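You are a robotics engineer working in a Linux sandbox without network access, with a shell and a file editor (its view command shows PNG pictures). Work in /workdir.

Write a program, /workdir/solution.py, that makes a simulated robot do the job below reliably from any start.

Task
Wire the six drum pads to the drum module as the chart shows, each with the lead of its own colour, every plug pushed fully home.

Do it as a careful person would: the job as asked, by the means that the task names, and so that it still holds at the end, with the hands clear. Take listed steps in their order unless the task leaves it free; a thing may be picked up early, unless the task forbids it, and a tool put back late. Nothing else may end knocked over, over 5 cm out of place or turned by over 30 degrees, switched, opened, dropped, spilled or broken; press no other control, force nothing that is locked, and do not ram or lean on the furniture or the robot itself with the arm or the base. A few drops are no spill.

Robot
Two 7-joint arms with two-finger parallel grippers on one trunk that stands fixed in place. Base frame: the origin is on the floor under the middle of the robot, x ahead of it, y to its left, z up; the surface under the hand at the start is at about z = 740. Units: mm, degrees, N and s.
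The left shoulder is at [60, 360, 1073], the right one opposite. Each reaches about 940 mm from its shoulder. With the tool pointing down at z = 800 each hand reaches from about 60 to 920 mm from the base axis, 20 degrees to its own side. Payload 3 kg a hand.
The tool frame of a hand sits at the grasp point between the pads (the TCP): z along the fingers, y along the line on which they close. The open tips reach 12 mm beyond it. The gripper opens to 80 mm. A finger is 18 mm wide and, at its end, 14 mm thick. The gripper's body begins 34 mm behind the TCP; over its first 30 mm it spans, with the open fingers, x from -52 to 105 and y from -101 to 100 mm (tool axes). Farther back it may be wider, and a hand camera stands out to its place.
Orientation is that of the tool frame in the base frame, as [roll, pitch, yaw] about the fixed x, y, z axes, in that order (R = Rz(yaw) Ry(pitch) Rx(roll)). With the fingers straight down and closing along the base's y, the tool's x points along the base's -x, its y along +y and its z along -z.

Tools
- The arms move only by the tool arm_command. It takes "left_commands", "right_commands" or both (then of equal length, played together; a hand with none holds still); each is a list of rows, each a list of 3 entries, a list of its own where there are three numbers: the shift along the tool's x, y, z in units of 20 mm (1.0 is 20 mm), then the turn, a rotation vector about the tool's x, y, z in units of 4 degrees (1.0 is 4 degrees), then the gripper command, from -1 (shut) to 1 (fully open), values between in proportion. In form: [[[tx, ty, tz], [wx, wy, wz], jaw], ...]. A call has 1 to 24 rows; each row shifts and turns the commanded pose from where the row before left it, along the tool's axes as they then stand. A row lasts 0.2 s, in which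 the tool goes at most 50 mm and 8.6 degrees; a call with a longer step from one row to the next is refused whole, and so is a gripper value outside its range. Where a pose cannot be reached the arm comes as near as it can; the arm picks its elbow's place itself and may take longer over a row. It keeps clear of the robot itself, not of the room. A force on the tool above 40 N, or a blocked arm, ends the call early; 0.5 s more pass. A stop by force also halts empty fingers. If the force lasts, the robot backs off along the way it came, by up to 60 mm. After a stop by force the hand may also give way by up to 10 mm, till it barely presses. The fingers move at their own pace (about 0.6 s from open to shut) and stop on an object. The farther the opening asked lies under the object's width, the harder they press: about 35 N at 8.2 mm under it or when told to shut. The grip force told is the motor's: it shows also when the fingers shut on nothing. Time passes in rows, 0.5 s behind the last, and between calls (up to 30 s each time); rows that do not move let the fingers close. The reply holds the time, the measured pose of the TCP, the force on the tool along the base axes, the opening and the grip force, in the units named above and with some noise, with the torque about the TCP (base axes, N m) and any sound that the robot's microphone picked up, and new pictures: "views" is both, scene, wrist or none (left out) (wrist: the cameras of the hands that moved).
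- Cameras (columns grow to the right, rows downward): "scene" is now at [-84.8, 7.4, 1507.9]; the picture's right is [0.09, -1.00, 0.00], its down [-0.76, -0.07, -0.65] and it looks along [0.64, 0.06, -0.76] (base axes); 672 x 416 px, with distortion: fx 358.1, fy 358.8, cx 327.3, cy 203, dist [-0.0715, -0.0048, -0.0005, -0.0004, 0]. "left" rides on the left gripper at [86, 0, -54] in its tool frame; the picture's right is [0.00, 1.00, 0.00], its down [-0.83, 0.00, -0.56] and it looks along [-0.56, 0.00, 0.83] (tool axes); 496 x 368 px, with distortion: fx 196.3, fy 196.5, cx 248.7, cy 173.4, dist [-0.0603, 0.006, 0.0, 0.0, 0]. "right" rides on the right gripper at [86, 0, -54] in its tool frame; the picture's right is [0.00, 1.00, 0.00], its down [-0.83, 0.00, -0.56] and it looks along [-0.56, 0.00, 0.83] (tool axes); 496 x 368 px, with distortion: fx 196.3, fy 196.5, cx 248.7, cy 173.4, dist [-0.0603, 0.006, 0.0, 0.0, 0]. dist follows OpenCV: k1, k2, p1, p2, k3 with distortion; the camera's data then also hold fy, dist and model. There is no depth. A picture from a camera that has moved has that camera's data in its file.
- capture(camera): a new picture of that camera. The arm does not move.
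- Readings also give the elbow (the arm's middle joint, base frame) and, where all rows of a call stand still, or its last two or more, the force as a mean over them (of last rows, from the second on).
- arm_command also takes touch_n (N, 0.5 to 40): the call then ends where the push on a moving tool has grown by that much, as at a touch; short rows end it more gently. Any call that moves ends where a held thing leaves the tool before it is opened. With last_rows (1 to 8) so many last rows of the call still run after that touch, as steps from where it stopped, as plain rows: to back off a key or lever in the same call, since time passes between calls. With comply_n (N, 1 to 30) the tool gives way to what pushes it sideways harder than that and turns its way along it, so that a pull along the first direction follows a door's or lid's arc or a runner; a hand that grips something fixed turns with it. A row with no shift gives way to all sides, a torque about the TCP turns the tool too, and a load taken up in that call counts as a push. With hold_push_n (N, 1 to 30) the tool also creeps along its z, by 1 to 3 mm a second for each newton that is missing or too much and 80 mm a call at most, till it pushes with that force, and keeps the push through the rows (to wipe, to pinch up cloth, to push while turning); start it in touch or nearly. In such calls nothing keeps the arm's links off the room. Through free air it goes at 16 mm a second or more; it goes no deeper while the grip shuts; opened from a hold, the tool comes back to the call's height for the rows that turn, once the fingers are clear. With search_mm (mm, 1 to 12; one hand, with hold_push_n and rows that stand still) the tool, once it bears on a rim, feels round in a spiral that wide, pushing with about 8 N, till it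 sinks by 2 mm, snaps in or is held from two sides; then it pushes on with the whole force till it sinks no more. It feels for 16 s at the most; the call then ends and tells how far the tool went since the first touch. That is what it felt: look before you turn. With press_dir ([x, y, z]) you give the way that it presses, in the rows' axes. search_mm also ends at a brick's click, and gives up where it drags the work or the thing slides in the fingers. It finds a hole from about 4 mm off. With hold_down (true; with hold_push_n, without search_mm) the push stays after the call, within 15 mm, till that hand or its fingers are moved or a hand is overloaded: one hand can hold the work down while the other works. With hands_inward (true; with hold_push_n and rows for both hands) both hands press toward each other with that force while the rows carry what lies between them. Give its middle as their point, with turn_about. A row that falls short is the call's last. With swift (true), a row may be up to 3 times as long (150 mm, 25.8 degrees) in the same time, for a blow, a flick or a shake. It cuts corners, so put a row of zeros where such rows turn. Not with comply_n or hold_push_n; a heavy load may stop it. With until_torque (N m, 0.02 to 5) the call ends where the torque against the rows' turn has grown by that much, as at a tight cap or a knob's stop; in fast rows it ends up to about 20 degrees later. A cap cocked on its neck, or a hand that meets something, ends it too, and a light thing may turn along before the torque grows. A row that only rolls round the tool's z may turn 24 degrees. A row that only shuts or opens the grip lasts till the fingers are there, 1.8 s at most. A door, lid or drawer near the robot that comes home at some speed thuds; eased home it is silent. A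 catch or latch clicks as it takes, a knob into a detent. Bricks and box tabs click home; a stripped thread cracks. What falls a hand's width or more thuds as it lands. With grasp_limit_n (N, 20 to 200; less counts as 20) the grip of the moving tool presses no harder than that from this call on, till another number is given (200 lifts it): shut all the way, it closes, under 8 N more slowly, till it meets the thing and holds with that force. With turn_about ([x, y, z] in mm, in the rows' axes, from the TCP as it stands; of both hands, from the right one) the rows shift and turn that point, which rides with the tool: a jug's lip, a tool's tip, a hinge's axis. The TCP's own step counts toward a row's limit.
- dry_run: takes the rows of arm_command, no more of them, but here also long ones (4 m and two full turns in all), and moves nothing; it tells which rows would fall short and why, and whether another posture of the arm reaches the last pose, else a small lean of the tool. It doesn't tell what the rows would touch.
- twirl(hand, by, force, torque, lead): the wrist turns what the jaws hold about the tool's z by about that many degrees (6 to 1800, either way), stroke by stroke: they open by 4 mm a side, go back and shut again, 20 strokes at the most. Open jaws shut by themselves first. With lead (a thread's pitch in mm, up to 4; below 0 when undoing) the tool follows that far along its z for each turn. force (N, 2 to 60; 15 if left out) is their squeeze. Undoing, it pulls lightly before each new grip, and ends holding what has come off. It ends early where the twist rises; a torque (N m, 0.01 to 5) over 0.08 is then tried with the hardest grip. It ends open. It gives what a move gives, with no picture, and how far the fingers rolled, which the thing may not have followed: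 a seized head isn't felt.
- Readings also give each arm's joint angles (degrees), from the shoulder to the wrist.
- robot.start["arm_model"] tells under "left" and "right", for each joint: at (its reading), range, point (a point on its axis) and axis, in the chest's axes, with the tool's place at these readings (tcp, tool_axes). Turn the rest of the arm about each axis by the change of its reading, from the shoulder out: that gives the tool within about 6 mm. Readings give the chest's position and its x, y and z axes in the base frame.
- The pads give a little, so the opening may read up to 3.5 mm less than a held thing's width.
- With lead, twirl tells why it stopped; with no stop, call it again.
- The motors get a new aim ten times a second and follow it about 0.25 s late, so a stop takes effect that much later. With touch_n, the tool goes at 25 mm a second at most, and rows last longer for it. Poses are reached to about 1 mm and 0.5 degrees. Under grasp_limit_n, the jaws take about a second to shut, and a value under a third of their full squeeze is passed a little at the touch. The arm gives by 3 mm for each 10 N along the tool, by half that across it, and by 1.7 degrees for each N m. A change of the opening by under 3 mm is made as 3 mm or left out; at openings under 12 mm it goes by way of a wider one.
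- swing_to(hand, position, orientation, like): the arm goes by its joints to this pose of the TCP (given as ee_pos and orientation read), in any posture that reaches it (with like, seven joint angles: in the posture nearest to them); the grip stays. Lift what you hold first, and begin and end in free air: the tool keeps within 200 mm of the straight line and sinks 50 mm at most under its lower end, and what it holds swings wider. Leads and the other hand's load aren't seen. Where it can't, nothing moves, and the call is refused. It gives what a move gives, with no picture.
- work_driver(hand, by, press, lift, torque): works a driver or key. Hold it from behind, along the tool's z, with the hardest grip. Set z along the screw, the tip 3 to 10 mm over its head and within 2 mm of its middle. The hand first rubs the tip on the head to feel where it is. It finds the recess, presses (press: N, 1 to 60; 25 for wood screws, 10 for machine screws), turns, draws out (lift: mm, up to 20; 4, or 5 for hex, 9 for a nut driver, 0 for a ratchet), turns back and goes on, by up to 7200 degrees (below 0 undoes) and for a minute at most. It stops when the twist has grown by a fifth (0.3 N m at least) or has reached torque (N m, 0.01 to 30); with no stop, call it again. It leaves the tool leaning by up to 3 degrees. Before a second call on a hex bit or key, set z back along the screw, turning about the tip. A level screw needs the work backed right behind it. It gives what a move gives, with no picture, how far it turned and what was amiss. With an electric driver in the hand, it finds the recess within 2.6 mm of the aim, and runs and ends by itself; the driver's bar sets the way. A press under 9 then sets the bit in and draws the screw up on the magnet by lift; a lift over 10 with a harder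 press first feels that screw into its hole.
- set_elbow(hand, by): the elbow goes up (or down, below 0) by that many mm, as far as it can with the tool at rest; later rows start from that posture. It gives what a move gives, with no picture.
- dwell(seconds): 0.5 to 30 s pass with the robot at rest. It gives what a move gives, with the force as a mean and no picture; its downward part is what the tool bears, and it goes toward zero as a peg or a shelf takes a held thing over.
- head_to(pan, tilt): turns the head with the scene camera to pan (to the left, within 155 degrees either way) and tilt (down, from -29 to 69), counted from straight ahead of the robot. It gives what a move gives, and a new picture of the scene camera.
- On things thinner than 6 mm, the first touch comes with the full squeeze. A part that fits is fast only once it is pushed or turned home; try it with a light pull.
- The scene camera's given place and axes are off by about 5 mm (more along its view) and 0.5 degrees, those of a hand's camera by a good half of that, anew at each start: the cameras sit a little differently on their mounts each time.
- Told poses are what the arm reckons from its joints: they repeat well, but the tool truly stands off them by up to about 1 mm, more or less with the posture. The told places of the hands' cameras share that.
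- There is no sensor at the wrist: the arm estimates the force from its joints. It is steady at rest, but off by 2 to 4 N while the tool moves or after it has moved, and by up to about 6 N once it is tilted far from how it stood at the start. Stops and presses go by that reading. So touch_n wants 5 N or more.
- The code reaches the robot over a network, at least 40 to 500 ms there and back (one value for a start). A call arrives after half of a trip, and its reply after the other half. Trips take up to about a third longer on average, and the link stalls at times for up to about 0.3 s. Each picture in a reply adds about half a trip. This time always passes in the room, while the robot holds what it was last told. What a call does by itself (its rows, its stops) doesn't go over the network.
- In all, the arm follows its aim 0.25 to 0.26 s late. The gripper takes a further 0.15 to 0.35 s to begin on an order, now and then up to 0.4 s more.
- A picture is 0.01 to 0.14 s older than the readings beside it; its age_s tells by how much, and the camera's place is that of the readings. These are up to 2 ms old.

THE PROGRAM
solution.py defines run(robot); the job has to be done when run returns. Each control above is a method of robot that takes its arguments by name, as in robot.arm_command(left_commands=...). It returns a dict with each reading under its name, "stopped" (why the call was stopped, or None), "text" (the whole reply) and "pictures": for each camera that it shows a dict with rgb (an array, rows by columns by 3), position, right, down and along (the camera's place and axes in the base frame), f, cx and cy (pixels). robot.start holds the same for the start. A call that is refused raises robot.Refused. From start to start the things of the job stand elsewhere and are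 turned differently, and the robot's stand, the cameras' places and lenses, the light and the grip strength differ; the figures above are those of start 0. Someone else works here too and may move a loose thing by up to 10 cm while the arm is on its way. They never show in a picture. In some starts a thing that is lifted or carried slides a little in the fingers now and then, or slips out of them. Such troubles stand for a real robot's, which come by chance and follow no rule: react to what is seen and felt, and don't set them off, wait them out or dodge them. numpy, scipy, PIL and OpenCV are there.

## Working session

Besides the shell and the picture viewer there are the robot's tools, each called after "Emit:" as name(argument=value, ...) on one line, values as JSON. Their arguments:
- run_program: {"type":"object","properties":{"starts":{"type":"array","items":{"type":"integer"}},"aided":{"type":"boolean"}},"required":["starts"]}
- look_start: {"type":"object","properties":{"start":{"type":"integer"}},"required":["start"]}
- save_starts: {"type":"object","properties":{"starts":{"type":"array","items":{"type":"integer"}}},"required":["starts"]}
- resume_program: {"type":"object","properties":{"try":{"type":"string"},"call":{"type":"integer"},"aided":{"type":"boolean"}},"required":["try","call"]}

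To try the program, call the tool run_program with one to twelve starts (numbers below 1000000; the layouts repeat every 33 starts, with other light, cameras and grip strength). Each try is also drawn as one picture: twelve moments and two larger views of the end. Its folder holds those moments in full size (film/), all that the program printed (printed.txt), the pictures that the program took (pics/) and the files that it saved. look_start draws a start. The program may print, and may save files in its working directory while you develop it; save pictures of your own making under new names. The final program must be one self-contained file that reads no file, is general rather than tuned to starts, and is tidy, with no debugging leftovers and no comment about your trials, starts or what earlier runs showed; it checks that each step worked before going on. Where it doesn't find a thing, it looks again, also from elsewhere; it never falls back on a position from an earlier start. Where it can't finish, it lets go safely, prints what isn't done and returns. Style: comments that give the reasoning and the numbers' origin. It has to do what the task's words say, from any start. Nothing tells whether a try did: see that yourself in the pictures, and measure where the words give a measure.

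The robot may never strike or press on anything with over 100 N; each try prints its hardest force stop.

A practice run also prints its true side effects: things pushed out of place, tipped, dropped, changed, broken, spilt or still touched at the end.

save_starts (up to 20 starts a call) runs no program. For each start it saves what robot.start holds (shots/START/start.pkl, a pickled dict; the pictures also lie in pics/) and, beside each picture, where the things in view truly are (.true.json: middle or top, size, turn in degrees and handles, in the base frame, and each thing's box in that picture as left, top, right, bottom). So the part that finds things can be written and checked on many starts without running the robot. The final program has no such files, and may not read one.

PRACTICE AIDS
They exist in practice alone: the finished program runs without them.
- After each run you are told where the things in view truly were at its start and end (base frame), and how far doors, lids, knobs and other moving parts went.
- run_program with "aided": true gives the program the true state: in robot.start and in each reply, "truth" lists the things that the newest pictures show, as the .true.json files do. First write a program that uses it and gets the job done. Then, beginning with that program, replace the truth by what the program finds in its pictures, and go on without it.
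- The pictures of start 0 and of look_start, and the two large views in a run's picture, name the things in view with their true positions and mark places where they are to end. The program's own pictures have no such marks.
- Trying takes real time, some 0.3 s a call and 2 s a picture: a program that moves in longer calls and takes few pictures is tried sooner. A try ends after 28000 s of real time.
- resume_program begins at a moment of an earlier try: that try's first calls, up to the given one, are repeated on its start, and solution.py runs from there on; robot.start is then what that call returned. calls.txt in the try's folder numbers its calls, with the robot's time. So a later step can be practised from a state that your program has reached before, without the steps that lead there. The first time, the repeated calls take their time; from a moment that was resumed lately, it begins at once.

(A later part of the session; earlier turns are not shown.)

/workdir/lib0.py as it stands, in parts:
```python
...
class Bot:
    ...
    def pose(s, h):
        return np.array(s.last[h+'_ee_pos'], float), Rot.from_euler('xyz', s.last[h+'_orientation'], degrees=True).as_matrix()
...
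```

View /workdir/v/a.png

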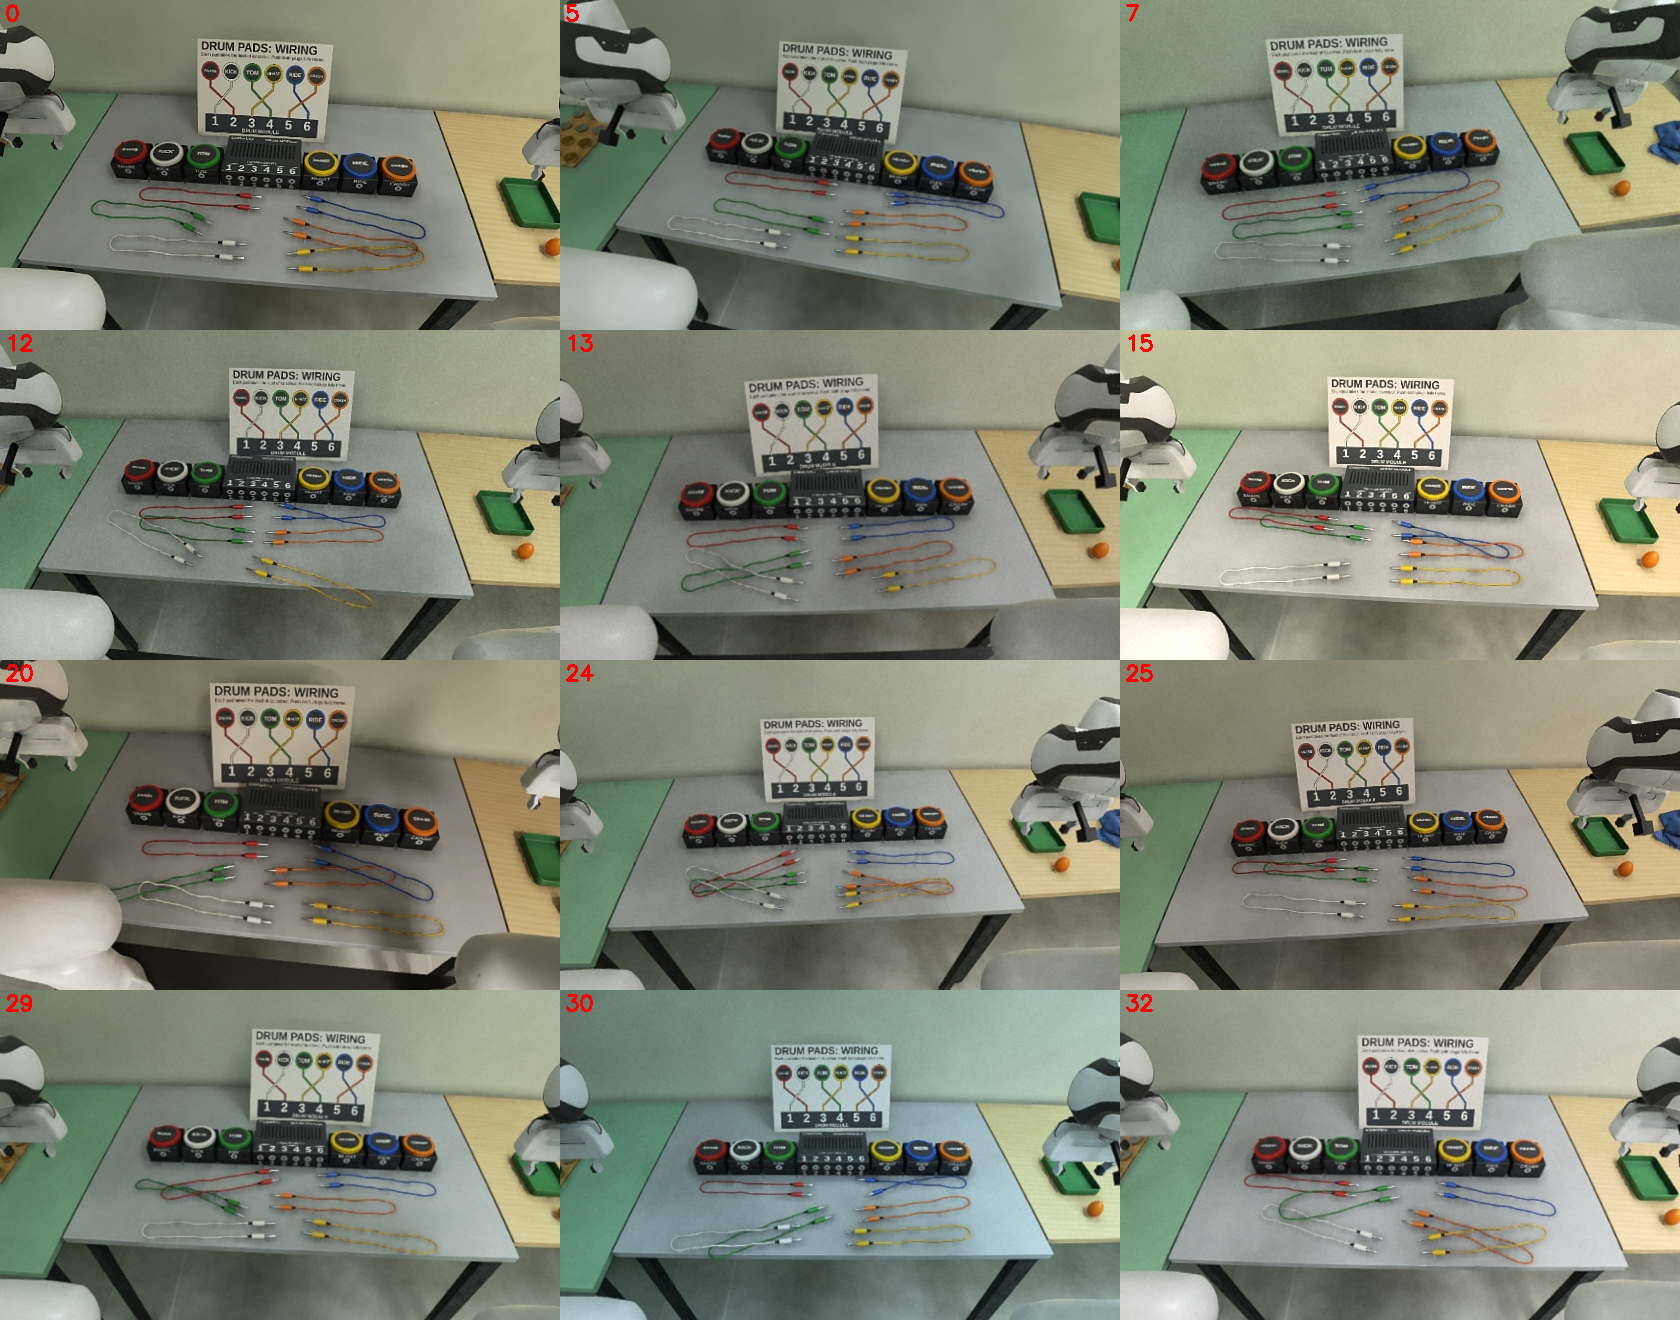

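```bash
mkdir -p /workdir/src && cd /workdir && cat > src/a_head.py <<'E'
"""Wires six drum pads to the drum module, each with the lead of its own colour.

The head camera finds the row of pads and reads the chart. Each hand camera is then
calibrated on the socket rings. Plug by plug, a hand looks, takes the barrel from
above, checks how it sits in the fingers and feels it into its socket till it snaps.
Units are mm, degrees, N and s, in the base frame unless said otherwise.
"""
import cv2
import numpy as np
from scipy import ndimage
from scipy.optimize import least_squares, linear_sum_assignment
from scipy.spatial.transform import Rotation

# Sizes of the equipment, measured in close pictures and by touch.
TABLE = 740.0                   # as the task gives it; each hand refines it by touch
SOCKET_HEIGHT = 36.0            # socket axes above the table
RIM_HEIGHT, RIM_BACK = 72.0, 50.0   # a pad's coloured rim: above the table, behind the face
# Places along the front face, from the module's middle, positive to the left.
PAD_PLACES = (390.0, 280.0, 170.0, -170.0, -280.0, -390.0)
INPUT_PLACES = (90.0, 54.0, 18.0, -18.0, -54.0, -90.0)      # inputs 1 to 6
SOCKET_PLACES = PAD_PLACES + INPUT_PLACES
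# A plug along its axis, from the barrel's middle: pin to +44, barrel +-16, boot to -26.
TIP, SHOULDER, BOOT_END = 44.0, 16.0, -26.0
BARREL_R, PIN_R, CABLE_R = 7.0, 3.2, 2.3
COLOURS = ('red', 'white', 'green', 'yellow', 'blue', 'orange')
UP = np.array([0.0, 0.0, 1.0])


def unit(angle):
    """Level unit vector with this heading."""
    return np.array([np.cos(np.radians(angle)), np.sin(np.radians(angle)), 0.0])


def wrap(angle):
    return (angle + 180.0) % 360.0 - 180.0


def turn(axis, angle):
    return Rotation.from_euler(axis, angle, degrees=True).as_matrix()


class View:
    """One picture with its camera model. mount is the camera's error on its holder:
    a shift and a rotation vector, both in the camera's axes."""

    def __init__(self, picture, mount=None):
        self.rgb = picture['rgb']
        self.told_place = np.array(picture['position'], float)
        u, _, vt = np.linalg.svd(np.array([picture[k] for k in ('right', 'down', 'along')], float).T)
        self.told_axes = u @ vt
        self.focal = np.array([picture['f'], picture.get('fy', picture['f'])], float)
        self.middle = np.array([picture['cx'], picture['cy']], float)
        self.dist = np.array(picture.get('dist', np.zeros(5)), float)
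        self.set_mount(np.zeros(6) if mount is None else mount)

    def set_mount(self, mount):
        self.place = self.told_place + self.told_axes @ mount[:3]
        self.axes = self.told_axes @ Rotation.from_rotvec(mount[3:], degrees=True).as_matrix()

    def project(self, points):
        q = (np.asarray(points, float) - self.place) @ self.axes
        depth = np.maximum(q[..., 2], 1e-3)
        x, y = q[..., 0] / depth, q[..., 1] / depth
        # The lens polynomial folds back far outside the picture, so its radius is capped.
        r2 = np.minimum(x * x + y * y, 3.5)
        k1, k2, p1, p2, k3 = self.dist
        gain = 1 + r2 * (k1 + r2 * (k2 + r2 * k3))
        bent = np.stack([x * gain + 2 * p1 * x * y + p2 * (r2 + 2 * x * x),
                         y * gain + p1 * (r2 + 2 * y * y) + 2 * p2 * x * y], -1)
        return bent * self.focal + self.middle

    def inside(self, pixels, margin=2):
        rows, columns = self.rgb.shape[:2]
        u, v = pixels[..., 0], pixels[..., 1]
        return (u >= margin) & (u <= columns - 1 - margin) & (v >= margin) & (v <= rows - 1 - margin)

    def sample(self, points, image=None):
        """Colours at a 2-d array of points, and which of them lie in the picture."""
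        pixels = np.clip(self.project(points), -1e4, 1e4).astype(np.float32)
        image = self.rgb if image is None else image
        values = cv2.remap(image, pixels[..., 0], pixels[..., 1], cv2.INTER_LINEAR,
                           borderMode=cv2.BORDER_REPLICATE)
        return values.astype(np.float32), self.inside(pixels)


def lattice(origin, across, down, columns, rows):
    return (np.asarray(origin, float) + np.arange(columns)[None, :, None] * np.asarray(across, float)
            + np.arange(rows)[:, None, None] * np.asarray(down, float))


class Rack:
    """The row of pads and the module. Its origin is on the table under the middle of the
    common front face; 'inward' is the way a plug goes in."""

    def __init__(self, x, y, z, yaw):
        self.origin, self.yaw = np.array([x, y, z], float), float(yaw)
        self.inward, self.left = unit(yaw), unit(yaw + 90)

    def point(self, before, along, height):
        """The point so far before the face, along it and above the table."""
        before, along, height = (np.asarray(a, float)[..., None] for a in (before, along, height))
        return self.origin - before * self.inward + along * self.left + height * UP

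    def local(self, points):
        d = np.asarray(points, float) - self.origin
        return -d @ self.inward, d @ self.left, d[..., 2]

    def socket(self, place):
        return self.point(0.0, place, SOCKET_HEIGHT)
E
cat > src/c_rings.py <<'E'


# ---------------------------------------------------------------- socket rings

def peak_offset(before, at, after):
    """Top of the parabola through three neighbouring samples."""
    bend = before - 2 * at + after
    return 0.5 * (before - after) / bend if bend < 0 else 0.0


def find_rings(view, rack, doubt):
    """Pixels of the grey socket rings, as {place: pixel}. The picture is unrolled onto the
    front face, where every ring is the same circle (19 mm, with an 8 mm hole). doubt is how
    far the rack may be from where it is thought to be."""
    half_width, half_height, size = 440, 34, 12
    grid = lattice(rack.point(0, half_width, SOCKET_HEIGHT + half_height), -rack.left, -UP,
                   2 * half_width + 1, 2 * half_height + 1)
    colours, seen = view.sample(grid)
    radius = np.hypot(*np.mgrid[-size:size + 1, -size:size + 1])
    ring = cv2.GaussianBlur(((radius > 4) & (radius < 9.5)).astype(np.float32), (0, 0), 0.8)
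    match = np.pad(cv2.matchTemplate(colours.min(axis=2), ring, cv2.TM_CCOEFF_NORMED), size)
    match[~ndimage.binary_erosion(seen, iterations=size)] = 0
    # All rings are shifted alike; finding that shift first keeps digits and neighbours out.
    columns = [int(half_width - place) for place in SOCKET_PLACES]
    rows = slice(half_height - doubt, half_height + doubt + 1)
    sure = ndimage.maximum_filter(np.maximum(match - 0.4, 0), 3)
    votes = sum(sure[rows, c - doubt:c + doubt + 1] for c in columns)
    shift = np.array(np.unravel_index(votes.argmax(), votes.shape)) - doubt
    found = {}
    for place, column in zip(SOCKET_PLACES, columns):
        r, c = half_height + shift[0], column + shift[1]
        near = match[r - 4:r + 5, c - 4:c + 5]
        i, j = np.unravel_index(near.argmax(), near.shape)
        if near[i, j] < 0.72 or min(i, j) == 0 or max(i, j) == 8:
            continue
        drop = r + i - 4 + peak_offset(*near[i - 1:i + 2, j]) - half_height
        along = half_width - (c + j - 4 + peak_offset(*near[i, j - 1:j + 2]))
        found[place] = view.project(rack.point(0, along, SOCKET_HEIGHT - drop))
    return found


def fit_rack(sightings, rack, mount):
    """Rack and camera mount that best explain the rings of (view, rings) pairs. Views with
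    the hand turned and leant in different ways tell the two apart. Returns them with the
    typical miss in pixels."""
    def misses(x):
        trial = Rack(*x[:4])
        out = []
        for view, rings in sightings:
            view.set_mount(x[4:])
            out.append((view.project(trial.socket(list(rings))) - list(rings.values())).ravel())
        return np.concatenate(out)

    def cost(x):
        # The task puts a hand camera within about 3 mm and 0.3 degrees of its told pose.
        return np.concatenate([misses(x) / 0.4, x[4:7] / 3.0, x[7:] / 0.3, [(x[2] - TABLE) / 3.0]])

    x = least_squares(cost, [*rack.origin, rack.yaw, *mount], loss='soft_l1', f_scale=1.5).x
    return Rack(*x[:4]), x[4:], float(np.median(np.abs(misses(x))))
E
cat > dev.py <<'E'
import pickle,glob,json,sys,time
for f in sorted(glob.glob('/workdir/src/[a-f]_*.py')): exec(compile(open(f).read(),f,'exec'))
S12=[0,5,7,12,13,15,20,24,25,29,30,32]
def log11(s): return pickle.load(open(f'/workdir/runs/011_start{s}/log.pkl','rb'))
np.set_printoptions(precision=2,suppress=True,linewidth=200)
E
cat > t2.py <<'E'
from dev import *
R=pickle.load(open('racks.pkl','rb')); out={}
for s in S12:
    L=log11(s); x,y,a=R[s]
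    for h,idx in(('left',range(1,7)),('right',range(7,13))):
        rack=Rack(x-5,y,740,a); mount=np.zeros(6); S=[]; cnt=[]
        t=time.time()
        for k,i in enumerate([idx[j] for j in (1,2,3,4,0,5)]):
            v=View(L[i]['pictures'][h],mount); r=find_rings(v,rack,16 if k<2 else 8); cnt.append(len(r))
            if r: S.append((v,r)); rack,mount,e=fit_rack(S,rack,mount)
        print(s,h,cnt,rack.origin,'%.2f'%rack.yaw,mount,'%.2f'%e,'d0',np.array([x,y,a])-[*rack.origin[:2],rack.yaw],'%.1fs'%(time.time()-t))
        out[s,h]=(rack.origin,rack.yaw,mount)
pickle.dump(out,open('cal11.pkl','wb'))
E
python t2.py
```

```text
0 left [5, 6, 5, 4, 7, 4] [619.63  85.93 741.07] 0.04 [-0.41  3.17  2.57  0.1  -0.27 -0.03] 0.11 d0 [ 8.37 10.07 -0.04] 0.2s
0 right [9, 7, 7, 5, 7, 4] [619.54  84.91 740.52] -0.03 [ 0.92  2.44 -4.83 -0.03 -0.3  -0.14] 0.13 d0 [ 8.46 11.09  0.03] 0.2s
5 left [8, 7, 6, 5, 7, 4] [669.36 134.17 741.27] 0.04 [ 2.41  2.49  1.77 -0.23  0.02 -0.36] 0.11 d0 [2.64 1.39 0.46] 0.3s
5 right [8, 6, 6, 5, 6, 3] [670.84 135.1  740.57] -0.05 [ 3.25  3.52 -1.85  0.18  0.14  0.03] 0.07 d0 [1.16 0.46 0.55] 0.3s
7 left [2, 6, 7, 5, 6, 4] [570.63 -15.47 740.78] 0.08 [ 2.31 -1.85 -3.24 -0.02  0.38  0.08] 0.13 d0 [-14.63   2.34  -1.08] 0.2s
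7 right [2, 5, 5, 1, 3, 3] [570.17  22.46 740.75] 0.16 [ 1.32 -0.04  1.12 -0.07  0.3  -0.31] 0.10 d0 [-14.16 -35.59  -1.16] 0.2s
12 left [3, 3, 5, 1, 3, 4] [669.4  120.45 741.9 ] -0.24 [-0.12 -1.54  0.99 -0.08  0.08  0.08] 0.18 d0 [ 16.6  -28.45   0.24] 0.3s
12 right [3, 6, 8, 5, 7, 6] [669.34  83.61 739.66] -0.17 [ 0.55 -1.86 -2.15 -0.23  0.07 -0.32] 0.11 d0 [16.66  8.39  0.17] 0.2s
13 left [7, 6, 7, 5, 7, 4] [570.31 -16.71 739.2 ] 0.01 [-0.39 -2.12 -0.74 -0.03 -0.24  0.33] 0.23 d0 [ 3.69 -1.29 -0.01] 0.2s
13 right [7, 6, 6, 5, 7, 5] [570.69 -14.26 740.83] -0.17 [ 0.81 -1.2  -2.19 -0.05 -0.43  0.01] 0.13 d0 [ 3.31 -3.74  0.17] 0.2s
15 left [3, 6, 7, 4, 8, 6] [669.98  84.63 741.25] 0.03 [ 2.78 -0.47  0.24 -0.25 -0.01 -0.16] 0.14 d0 [18.02 -0.63 -0.03] 0.2s
15 right [4, 6, 7, 5, 7, 4] [669.38  84.86 743.49] -0.09 [ 3.4   1.84 -9.08  0.4   0.02 -0.08] 0.22 d0 [18.62 -0.86  0.09] 0.3s
20 left [6, 6, 5, 4, 7, 5] [518.79  33.16 739.93] -0.04 [-0.57 -1.21  2.04 -0.16  0.12 -0.06] 0.14 d0 [ 9.21  9.27 -0.46] 0.2s
20 right [5, 5, 6, 5, 7, 5] [520.46  33.89 741.7 ] -0.19 [ 3.91  1.73  2.3   0.2  -0.32 -0.15] 0.13 d0 [ 7.55  8.55 -0.31] 0.2s
24 left [3, 6, 6, 4, 7, 4] [719.45 -16.25 741.49] 0.08 [-2.94  1.61  0.1   0.44  0.27 -0.12] 0.22 d0 [16.55  2.68 -0.58] 0.2s
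24 right [2, 6, 6, 4, 7, 4] [720.22 -15.17 740.72] -0.03 [-0.12  1.9   2.98  0.28  0.35 -0.25] 0.19 d0 [15.78  1.61 -0.47] 0.2s
25 left [7, 6, 5, 4, 7, 4] [670.58 -15.01 740.06] 0.10 [ 1.73 -0.05  1.85 -0.07 -0.02 -0.04] 0.10 d0 [ 1.42 14.57  0.4 ] 0.2s
25 right [7, 7, 7, 5, 7, 4] [669.88 -13.87 739.66] 0.03 [-0.47  1.05  4.07 -0.3  -0.14 -0.15] 0.11 d0 [ 2.13 13.43  0.47] 0.2s
29 left [2, 6, 7, 4, 7, 5] [719.48 -15.59 741.86] 0.06 [-1.83  3.43 -2.88  0.38  0.12  0.34] 0.22 d0 [16.52 -0.85  0.44] 0.3s
29 right [3, 6, 8, 4, 7, 5] [719.83 -16.12 740.51] -0.05 [ 0.22  0.24 -1.08 -0.03 -0.12  0.03] 0.17 d0 [16.17 -0.32  0.55] 0.2s
30 left [3, 6, 7, 4, 7, 5] [719.93 -15.64 740.28] 0.11 [ 0.27  1.88  2.16 -0.02  0.53 -0.3 ] 0.14 d0 [10.07 -0.36 -0.11] 0.2s
30 right [7, 6, 7, 5, 6, 5] [721.5  -16.18 739.71] -0.19 [ 0.27  1.14 -1.85 -0.01 -0.06  0.09] 0.17 d0 [8.5  0.18 0.19] 0.2s
32 left [7, 6, 7, 4, 8, 4] [619.02 -17.15 740.55] -0.08 [ 0.35 -2.31 -1.52  0.16  0.09  0.12] 0.17 d0 [11.   -0.16  1.58] 0.2s
32 right [6, 6, 6, 4, 7, 5] [620.56 -15.68 740.14] -0.12 [-1.3  -0.03  0.46  0.11  0.23  0.22] 0.16 d0 [ 9.46 -1.63  1.62] 0.2s
```

```bash
cd /workdir && python - <<'E'
import re
s=open('src/c_rings.py').read()
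a=s.index('def find_rings'); b=s.index('def fit_rack')
s=s[:a]+'''def find_rings(view, rack, doubt):
    """Pixels of the grey socket rings, as {place: pixel}. The picture is unrolled onto the
    front face, where every ring is the same circle (19 mm, with an 8 mm hole). doubt is how
    far the rack may stand from where it is thought to be."""
    half_width, half_height, size = 450, 55, 12
    grid = lattice(rack.point(0, half_width, SOCKET_HEIGHT + half_height), -rack.left, -UP,
                   2 * half_width + 1, 2 * half_height + 1)
    colours, seen = view.sample(grid)
    radius = np.hypot(*np.mgrid[-size:size + 1, -size:size + 1])
    ring = cv2.GaussianBlur(((radius > 4) & (radius < 9.5)).astype(np.float32), (0, 0), 0.8)
    match = np.pad(cv2.matchTemplate(colours.min(axis=2), ring, cv2.TM_CCOEFF_NORMED), size)
    match[~ndimage.binary_erosion(seen, iterations=size)] = 0
    # First the shift of the whole rack is voted on, which keeps digits and neighbours out.
    # A ring that stands off the assumed face shows where its line of sight meets that face.
    before, aside = np.mgrid[-doubt:doubt + 1, -doubt:doubt + 1].reshape(2, -1, 1)
    eye_before, eye_along, eye_height = rack.local(view.place)
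    stretch = eye_before / (eye_before - before)
    rows = half_height + (eye_height - SOCKET_HEIGHT) * (stretch - 1) + np.zeros(len(SOCKET_PLACES))
    columns = half_width - eye_along - (np.array(SOCKET_PLACES) + aside - eye_along) * stretch
    sure = ndimage.gaussian_filter(ndimage.maximum_filter(np.maximum(match - 0.5, 0), 5), 1.5)
    best = ndimage.map_coordinates(sure, [rows, columns], order=1).sum(axis=1).argmax()
    found = {}
    for place, r, c in zip(SOCKET_PLACES, np.rint(rows[best]).astype(int), np.rint(columns[best]).astype(int)):
        near = match[max(r - 5, 0):r + 6, max(c - 5, 0):c + 6]
        if near.shape != (11, 11):
            continue
        i, j = np.unravel_index(near.argmax(), near.shape)
        if near[i, j] < 0.72 or min(i, j) == 0 or max(i, j) == 10:
            continue
        drop = r + i - 5 + peak_offset(*near[i - 1:i + 2, j]) - half_height
        along = half_width - (c + j - 5 + peak_offset(*near[i, j - 1:j + 2]))
        found[place] = view.project(rack.point(0, along, SOCKET_HEIGHT - drop))
    return found


'''+s[b:]
open('src/c_rings.py','w').write(s)
E
sed -i 's/16 if k<2 else 8/25 if k<1 else 8/' t2.py; python t2.py
cat > t3.py <<'E'
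from dev import *
C=pickle.load(open('cal11.pkl','rb')); ims=[]
for s in [5,12,13,20,24,30]:
    L=log11(s); row=[]
    for h,i,sg in(('left',1,1),('right',7,-1)):
        o,yaw,m=C[s,h]; rack=Rack(*o,yaw); v=View(L[i]['pictures'][h],m)
        c,ok=v.sample(lattice(rack.point(-10,sg*160+340,7),-rack.left,-rack.inward,680,340))
        row.append((c*ok[...,None]).astype(np.uint8)[...,::-1])
    ims.append(np.hstack(row))
cv2.imwrite('v/a.png',np.vstack(ims))
E
python t3.py
```

```text
0 left [9, 6, 5, 4, 7, 4] [619.62  85.97 740.99] 0.07 [-0.33  3.09  2.65  0.09 -0.29 -0.05] 0.13 d0 [ 8.38 10.03 -0.07] 0.3s
0 right [7, 7, 7, 5, 8, 4] [619.46  84.9  740.31] -0.02 [ 0.74  2.14 -4.66 -0.07 -0.25 -0.15] 0.13 d0 [ 8.54 11.1   0.02] 0.3s
5 left [8, 7, 7, 5, 7, 4] [669.4  134.11 741.07] 0.02 [ 2.26  2.22  1.93 -0.28  0.05 -0.34] 0.13 d0 [2.6  1.46 0.48] 0.3s
5 right [9, 6, 6, 5, 6, 3] [670.84 135.1  740.57] -0.05 [ 3.25  3.52 -1.85  0.18  0.14  0.03] 0.06 d0 [1.17 0.46 0.55] 0.4s
7 left [8, 7, 8, 5, 6, 4] [570.63 -15.52 740.52] 0.07 [ 2.13 -2.13 -2.99 -0.07  0.42  0.1 ] 0.14 d0 [-14.62   2.39  -1.07] 0.2s
7 right [7, 7, 7, 5, 7, 3] [570.25 -13.56 740.64] 0.04 [ 1.44 -0.19  1.28 -0.11  0.29 -0.3 ] 0.13 d0 [-14.24   0.43  -1.04] 0.3s
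12 left [9, 6, 7, 4, 7, 5] [669.14  84.54 741.3 ] -0.01 [ 0.45 -1.86  1.53 -0.06 -0.03  0.07] 0.16 d0 [16.86  7.46  0.01] 0.3s
12 right [8, 6, 8, 5, 7, 6] [669.3   83.61 739.45] -0.17 [ 0.56 -2.08 -2.   -0.25  0.07 -0.33] 0.12 d0 [16.7   8.39  0.17] 0.3s
13 left [9, 6, 7, 5, 7, 4] [570.29 -16.74 739.19] -0.02 [-0.49 -2.12 -0.72 -0.03 -0.22  0.34] 0.21 d0 [ 3.71 -1.26  0.02] 0.3s
13 right [9, 6, 7, 5, 7, 5] [570.71 -14.28 740.84] -0.13 [ 0.86 -1.23 -2.16 -0.08 -0.45 -0.04] 0.15 d0 [ 3.29 -3.72  0.13] 0.3s
15 left [9, 6, 7, 4, 8, 6] [669.91  84.56 740.88] 0.03 [ 2.68 -0.91  0.74 -0.32  0.03 -0.12] 0.21 d0 [18.09 -0.56 -0.03] 0.3s
15 right [9, 6, 7, 5, 7, 4] [669.34  84.84 743.41] -0.07 [ 3.44  1.74 -8.94  0.39  0.01 -0.08] 0.21 d0 [18.66 -0.84  0.07] 0.3s
20 left [9, 6, 6, 4, 7, 5] [518.87  33.05 739.7 ] -0.05 [-0.75 -1.44  2.16 -0.21  0.15 -0.04] 0.13 d0 [ 9.14  9.39 -0.45] 0.3s
20 right [9, 6, 7, 5, 7, 5] [520.39  33.86 741.66] -0.18 [ 3.81  1.81  2.28  0.23 -0.31 -0.18] 0.14 d0 [ 7.61  8.57 -0.32] 0.3s
24 left [8, 6, 7, 4, 7, 4] [719.41 -16.24 741.42] 0.07 [-2.94  1.44  0.17  0.4   0.28 -0.11] 0.26 d0 [16.59  2.68 -0.57] 0.3s
24 right [9, 6, 7, 4, 7, 4] [720.28 -15.19 740.47] -0.03 [-0.03  1.68  3.15  0.24  0.32 -0.24] 0.21 d0 [15.73  1.63 -0.47] 0.3s
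25 left [9, 6, 6, 4, 7, 4] [670.7  -15.15 739.86] 0.07 [ 1.44 -0.25  1.92 -0.12  0.04 -0.02] 0.16 d0 [ 1.3  14.71  0.43] 0.3s
25 right [9, 7, 7, 5, 7, 4] [669.88 -13.81 739.64] 0.05 [-0.38  1.07  4.06 -0.29 -0.15 -0.17] 0.12 d0 [ 2.12 13.38  0.45] 0.3s
29 left [9, 6, 7, 4, 7, 5] [719.36 -15.64 742.3 ] 0.00 [-1.86  3.76 -3.17  0.43  0.13  0.39] 0.26 d0 [16.64 -0.79  0.5 ] 0.3s
29 right [9, 6, 8, 4, 7, 5] [719.82 -16.16 740.74] 0.00 [ 0.16  0.46 -1.26  0.   -0.11  0.03] 0.16 d0 [16.18 -0.28  0.5 ] 0.3s
30 left [9, 6, 7, 4, 7, 5] [719.89 -15.64 740.23] 0.12 [ 0.3   1.82  2.22 -0.03  0.53 -0.3 ] 0.12 d0 [10.11 -0.36 -0.12] 0.3s
30 right [9, 6, 7, 5, 6, 5] [721.51 -16.2  739.79] -0.18 [ 0.26  1.22 -1.92 -0.   -0.06  0.09] 0.16 d0 [8.49 0.2  0.18] 0.3s
32 left [7, 7, 7, 4, 8, 4] [619.   -17.1  740.56] -0.10 [ 0.34 -2.28 -1.5   0.16  0.1   0.11] 0.17 d0 [11.01 -0.2   1.6 ] 0.3s
32 right [7, 6, 7, 4, 7, 5] [620.59 -15.85 740.36] -0.08 [-1.4   0.23  0.34  0.13  0.21  0.21] 0.14 d0 [ 9.43 -1.46  1.58] 0.3s
```

View /workdir/v/a.png

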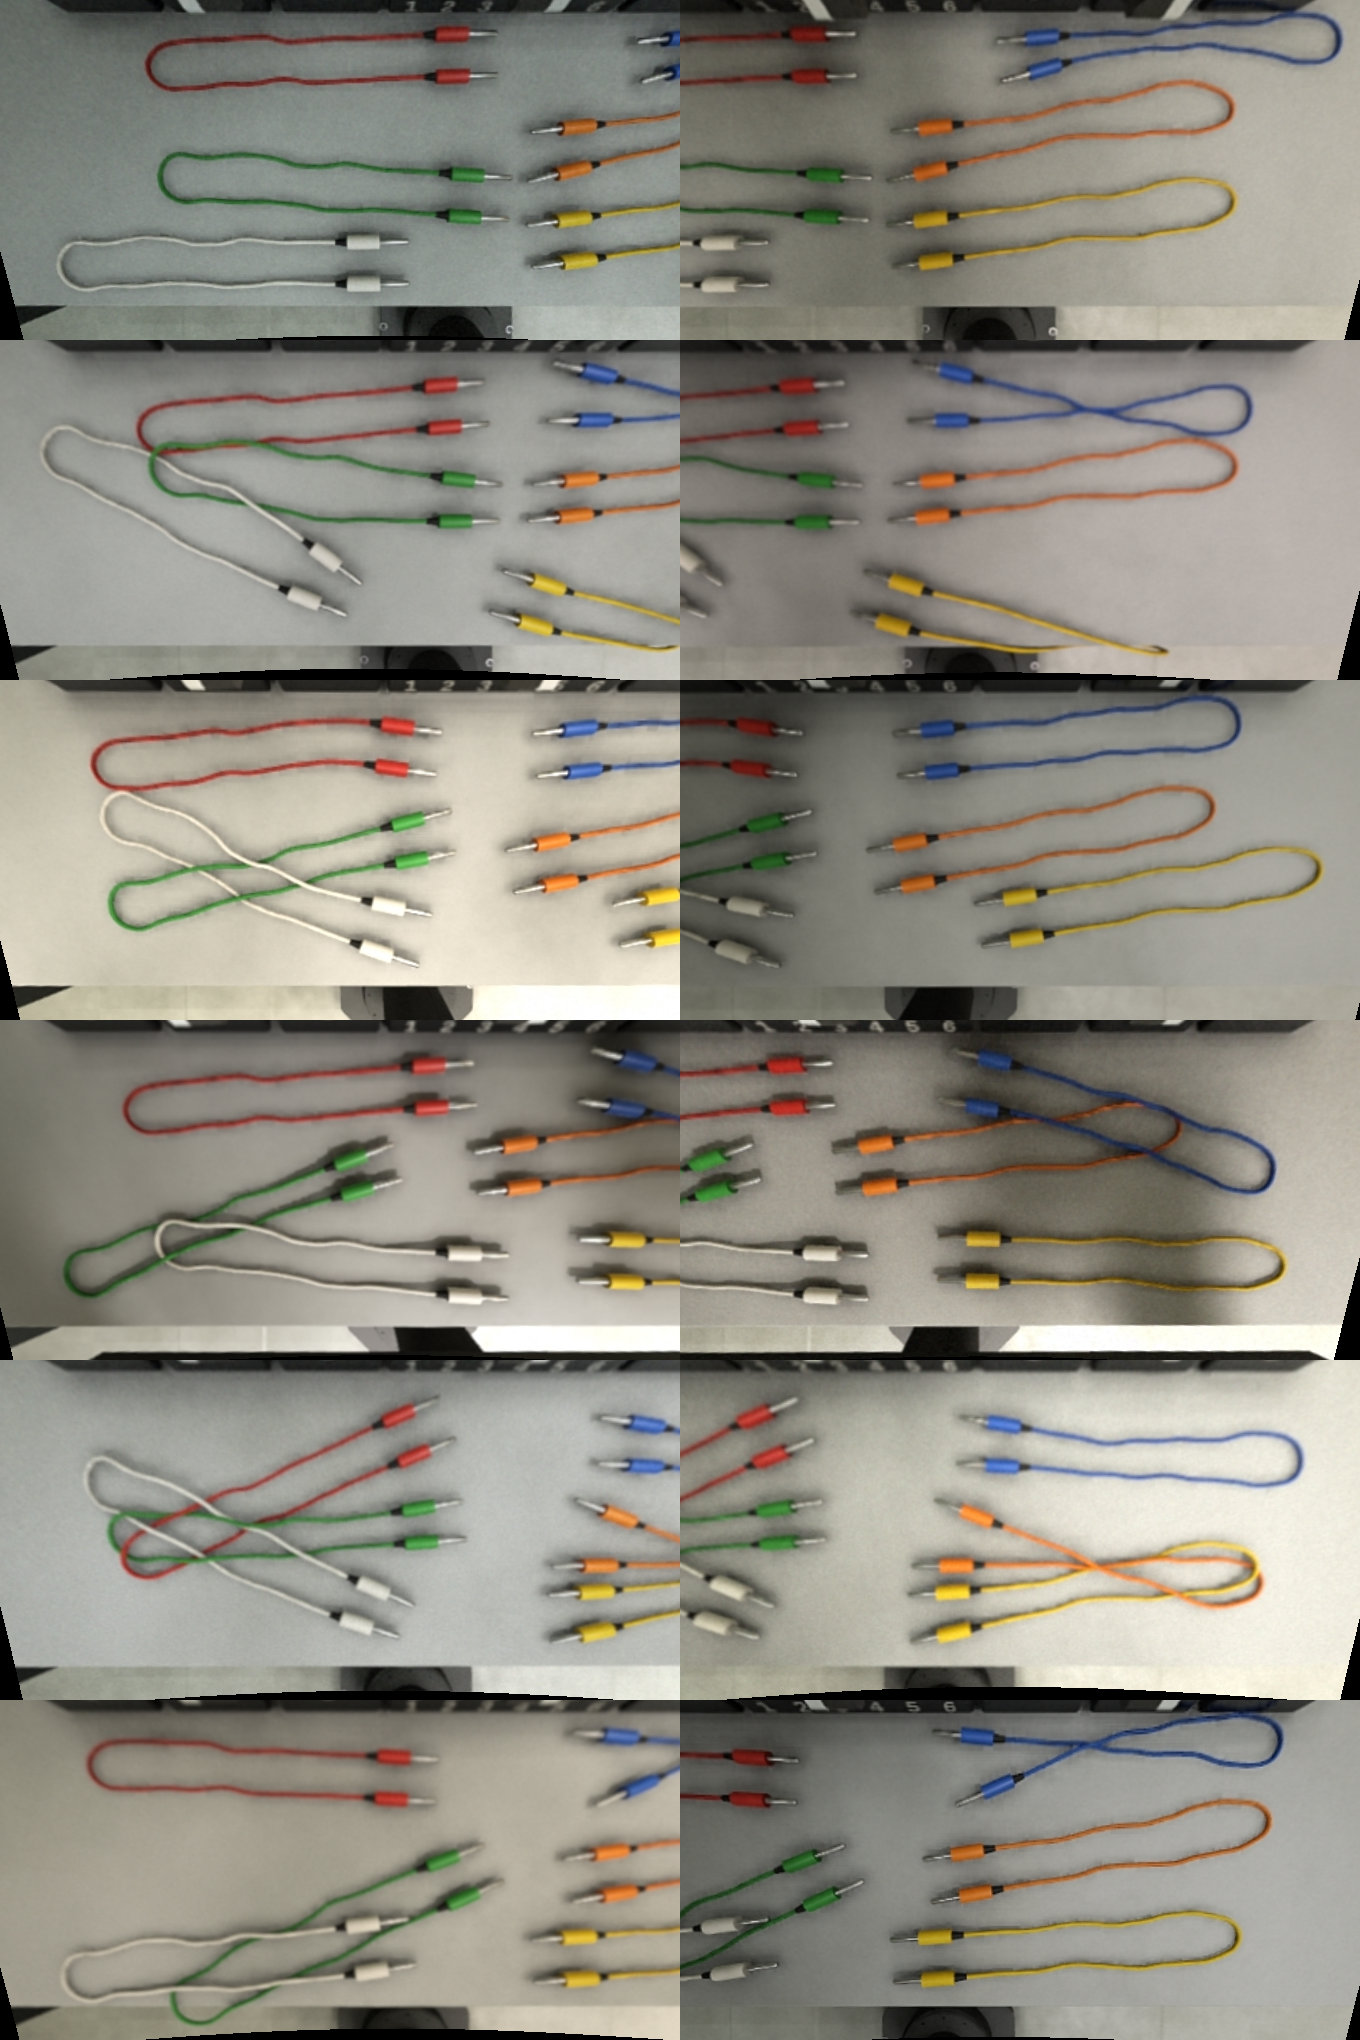

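```bash
cd /workdir && cat > t4.py <<'E'
from dev import *
C=pickle.load(open('cal11.pkl','rb')); D={}
for s in S12:
    L=log11(s)
    for h,i,sg in(('left',1,1),('right',7,-1),('left',6,1),('right',12,-1)):
        o,yaw,m=C[s,h]; rack=Rack(*o,yaw); v=View(L[i]['pictures'][h],m)
        g=lattice(rack.point(20,sg*160+300,7),-rack.left,-rack.inward,600,280)
        c,ok=v.sample(g)
        ok&=v.project(g)[...,1]<230
        wb=np.median(c[ok],axis=0); c=c/wb
        lev=cv2.medianBlur(np.clip(c.mean(2)*100,0,255).astype(np.uint8),41)/100
        for t in L[0]['truth']:
            if 'plug' in t['name']:
                b,a,_=rack.local(t['centre']); a+=np.sign(a if t['name'][:-5] not in('red','white','green') and 0 else (1 if t['name'][:-5] in('red','white','green') else -1))*9
                r,k=int(b-20),int(sg*160+300-a)
                if 3<r<276 and 3<k<596 and ok[r,k]:
                    col=np.median(c[r-2:r+3,k-2:k+3].reshape(-1,3),axis=0); H=cv2.cvtColor(col[None,None].astype(np.float32),cv2.COLOR_RGB2HSV)[0,0]
                    D.setdefault(t['name'],[]).append([wrap(H[0]-120)+120,H[1],H[2]/lev[r,k]])
        if i in(7,12):
            H=cv2.cvtColor(c.astype(np.float32),cv2.COLOR_RGB2HSV); mk=ndimage.binary_erosion(ok&(H[...,0]>10)&(H[...,0]<36)&(H[...,1]>.5),iterations=4)
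            if mk.any(): D.setdefault('orange',[]).append([*np.median(H[mk],axis=0)])
for k,v in D.items(): print(k,len(v),'\n',np.percentile(v,[0,5,50,95,100],axis=0).T)
E
python t4.py
```

```text
red plug 66 
 [[0.62 0.94 2.13 3.29 3.88]
 [0.48 0.52 0.7  0.8  0.82]
 [1.12 1.35 1.68 2.16 2.37]]
white plug 66 
 [[-39.31 -25.99  43.71 211.06 226.2 ]
 [  0.01   0.01   0.05   0.1    0.12]
 [  1.05   1.13   1.35   1.63   1.76]]
green plug 66 
 [[112.92 114.66 119.77 122.47 122.69]
 [  0.34   0.37   0.55   0.63   0.64]
 [  0.64   0.76   1.12   1.33   1.72]]
yellow plug 69 
 [[46.63 46.98 48.72 50.88 52.17]
 [ 0.7   0.72  0.79  0.9   0.91]
 [ 1.3   1.33  1.49  1.66  1.81]]
blue plug 59 
 [[220.77 221.16 222.15 223.51 223.9 ]
 [  0.56   0.59   0.68   0.73   0.76]
 [  1.18   1.35   1.56   2.02   2.24]]
orange 24 
 [[24.32 25.18 26.38 28.01 28.18]
 [ 0.75  0.75  0.81  0.86  0.87]
 [ 1.07  1.27  1.4   1.59  1.6 ]]
```

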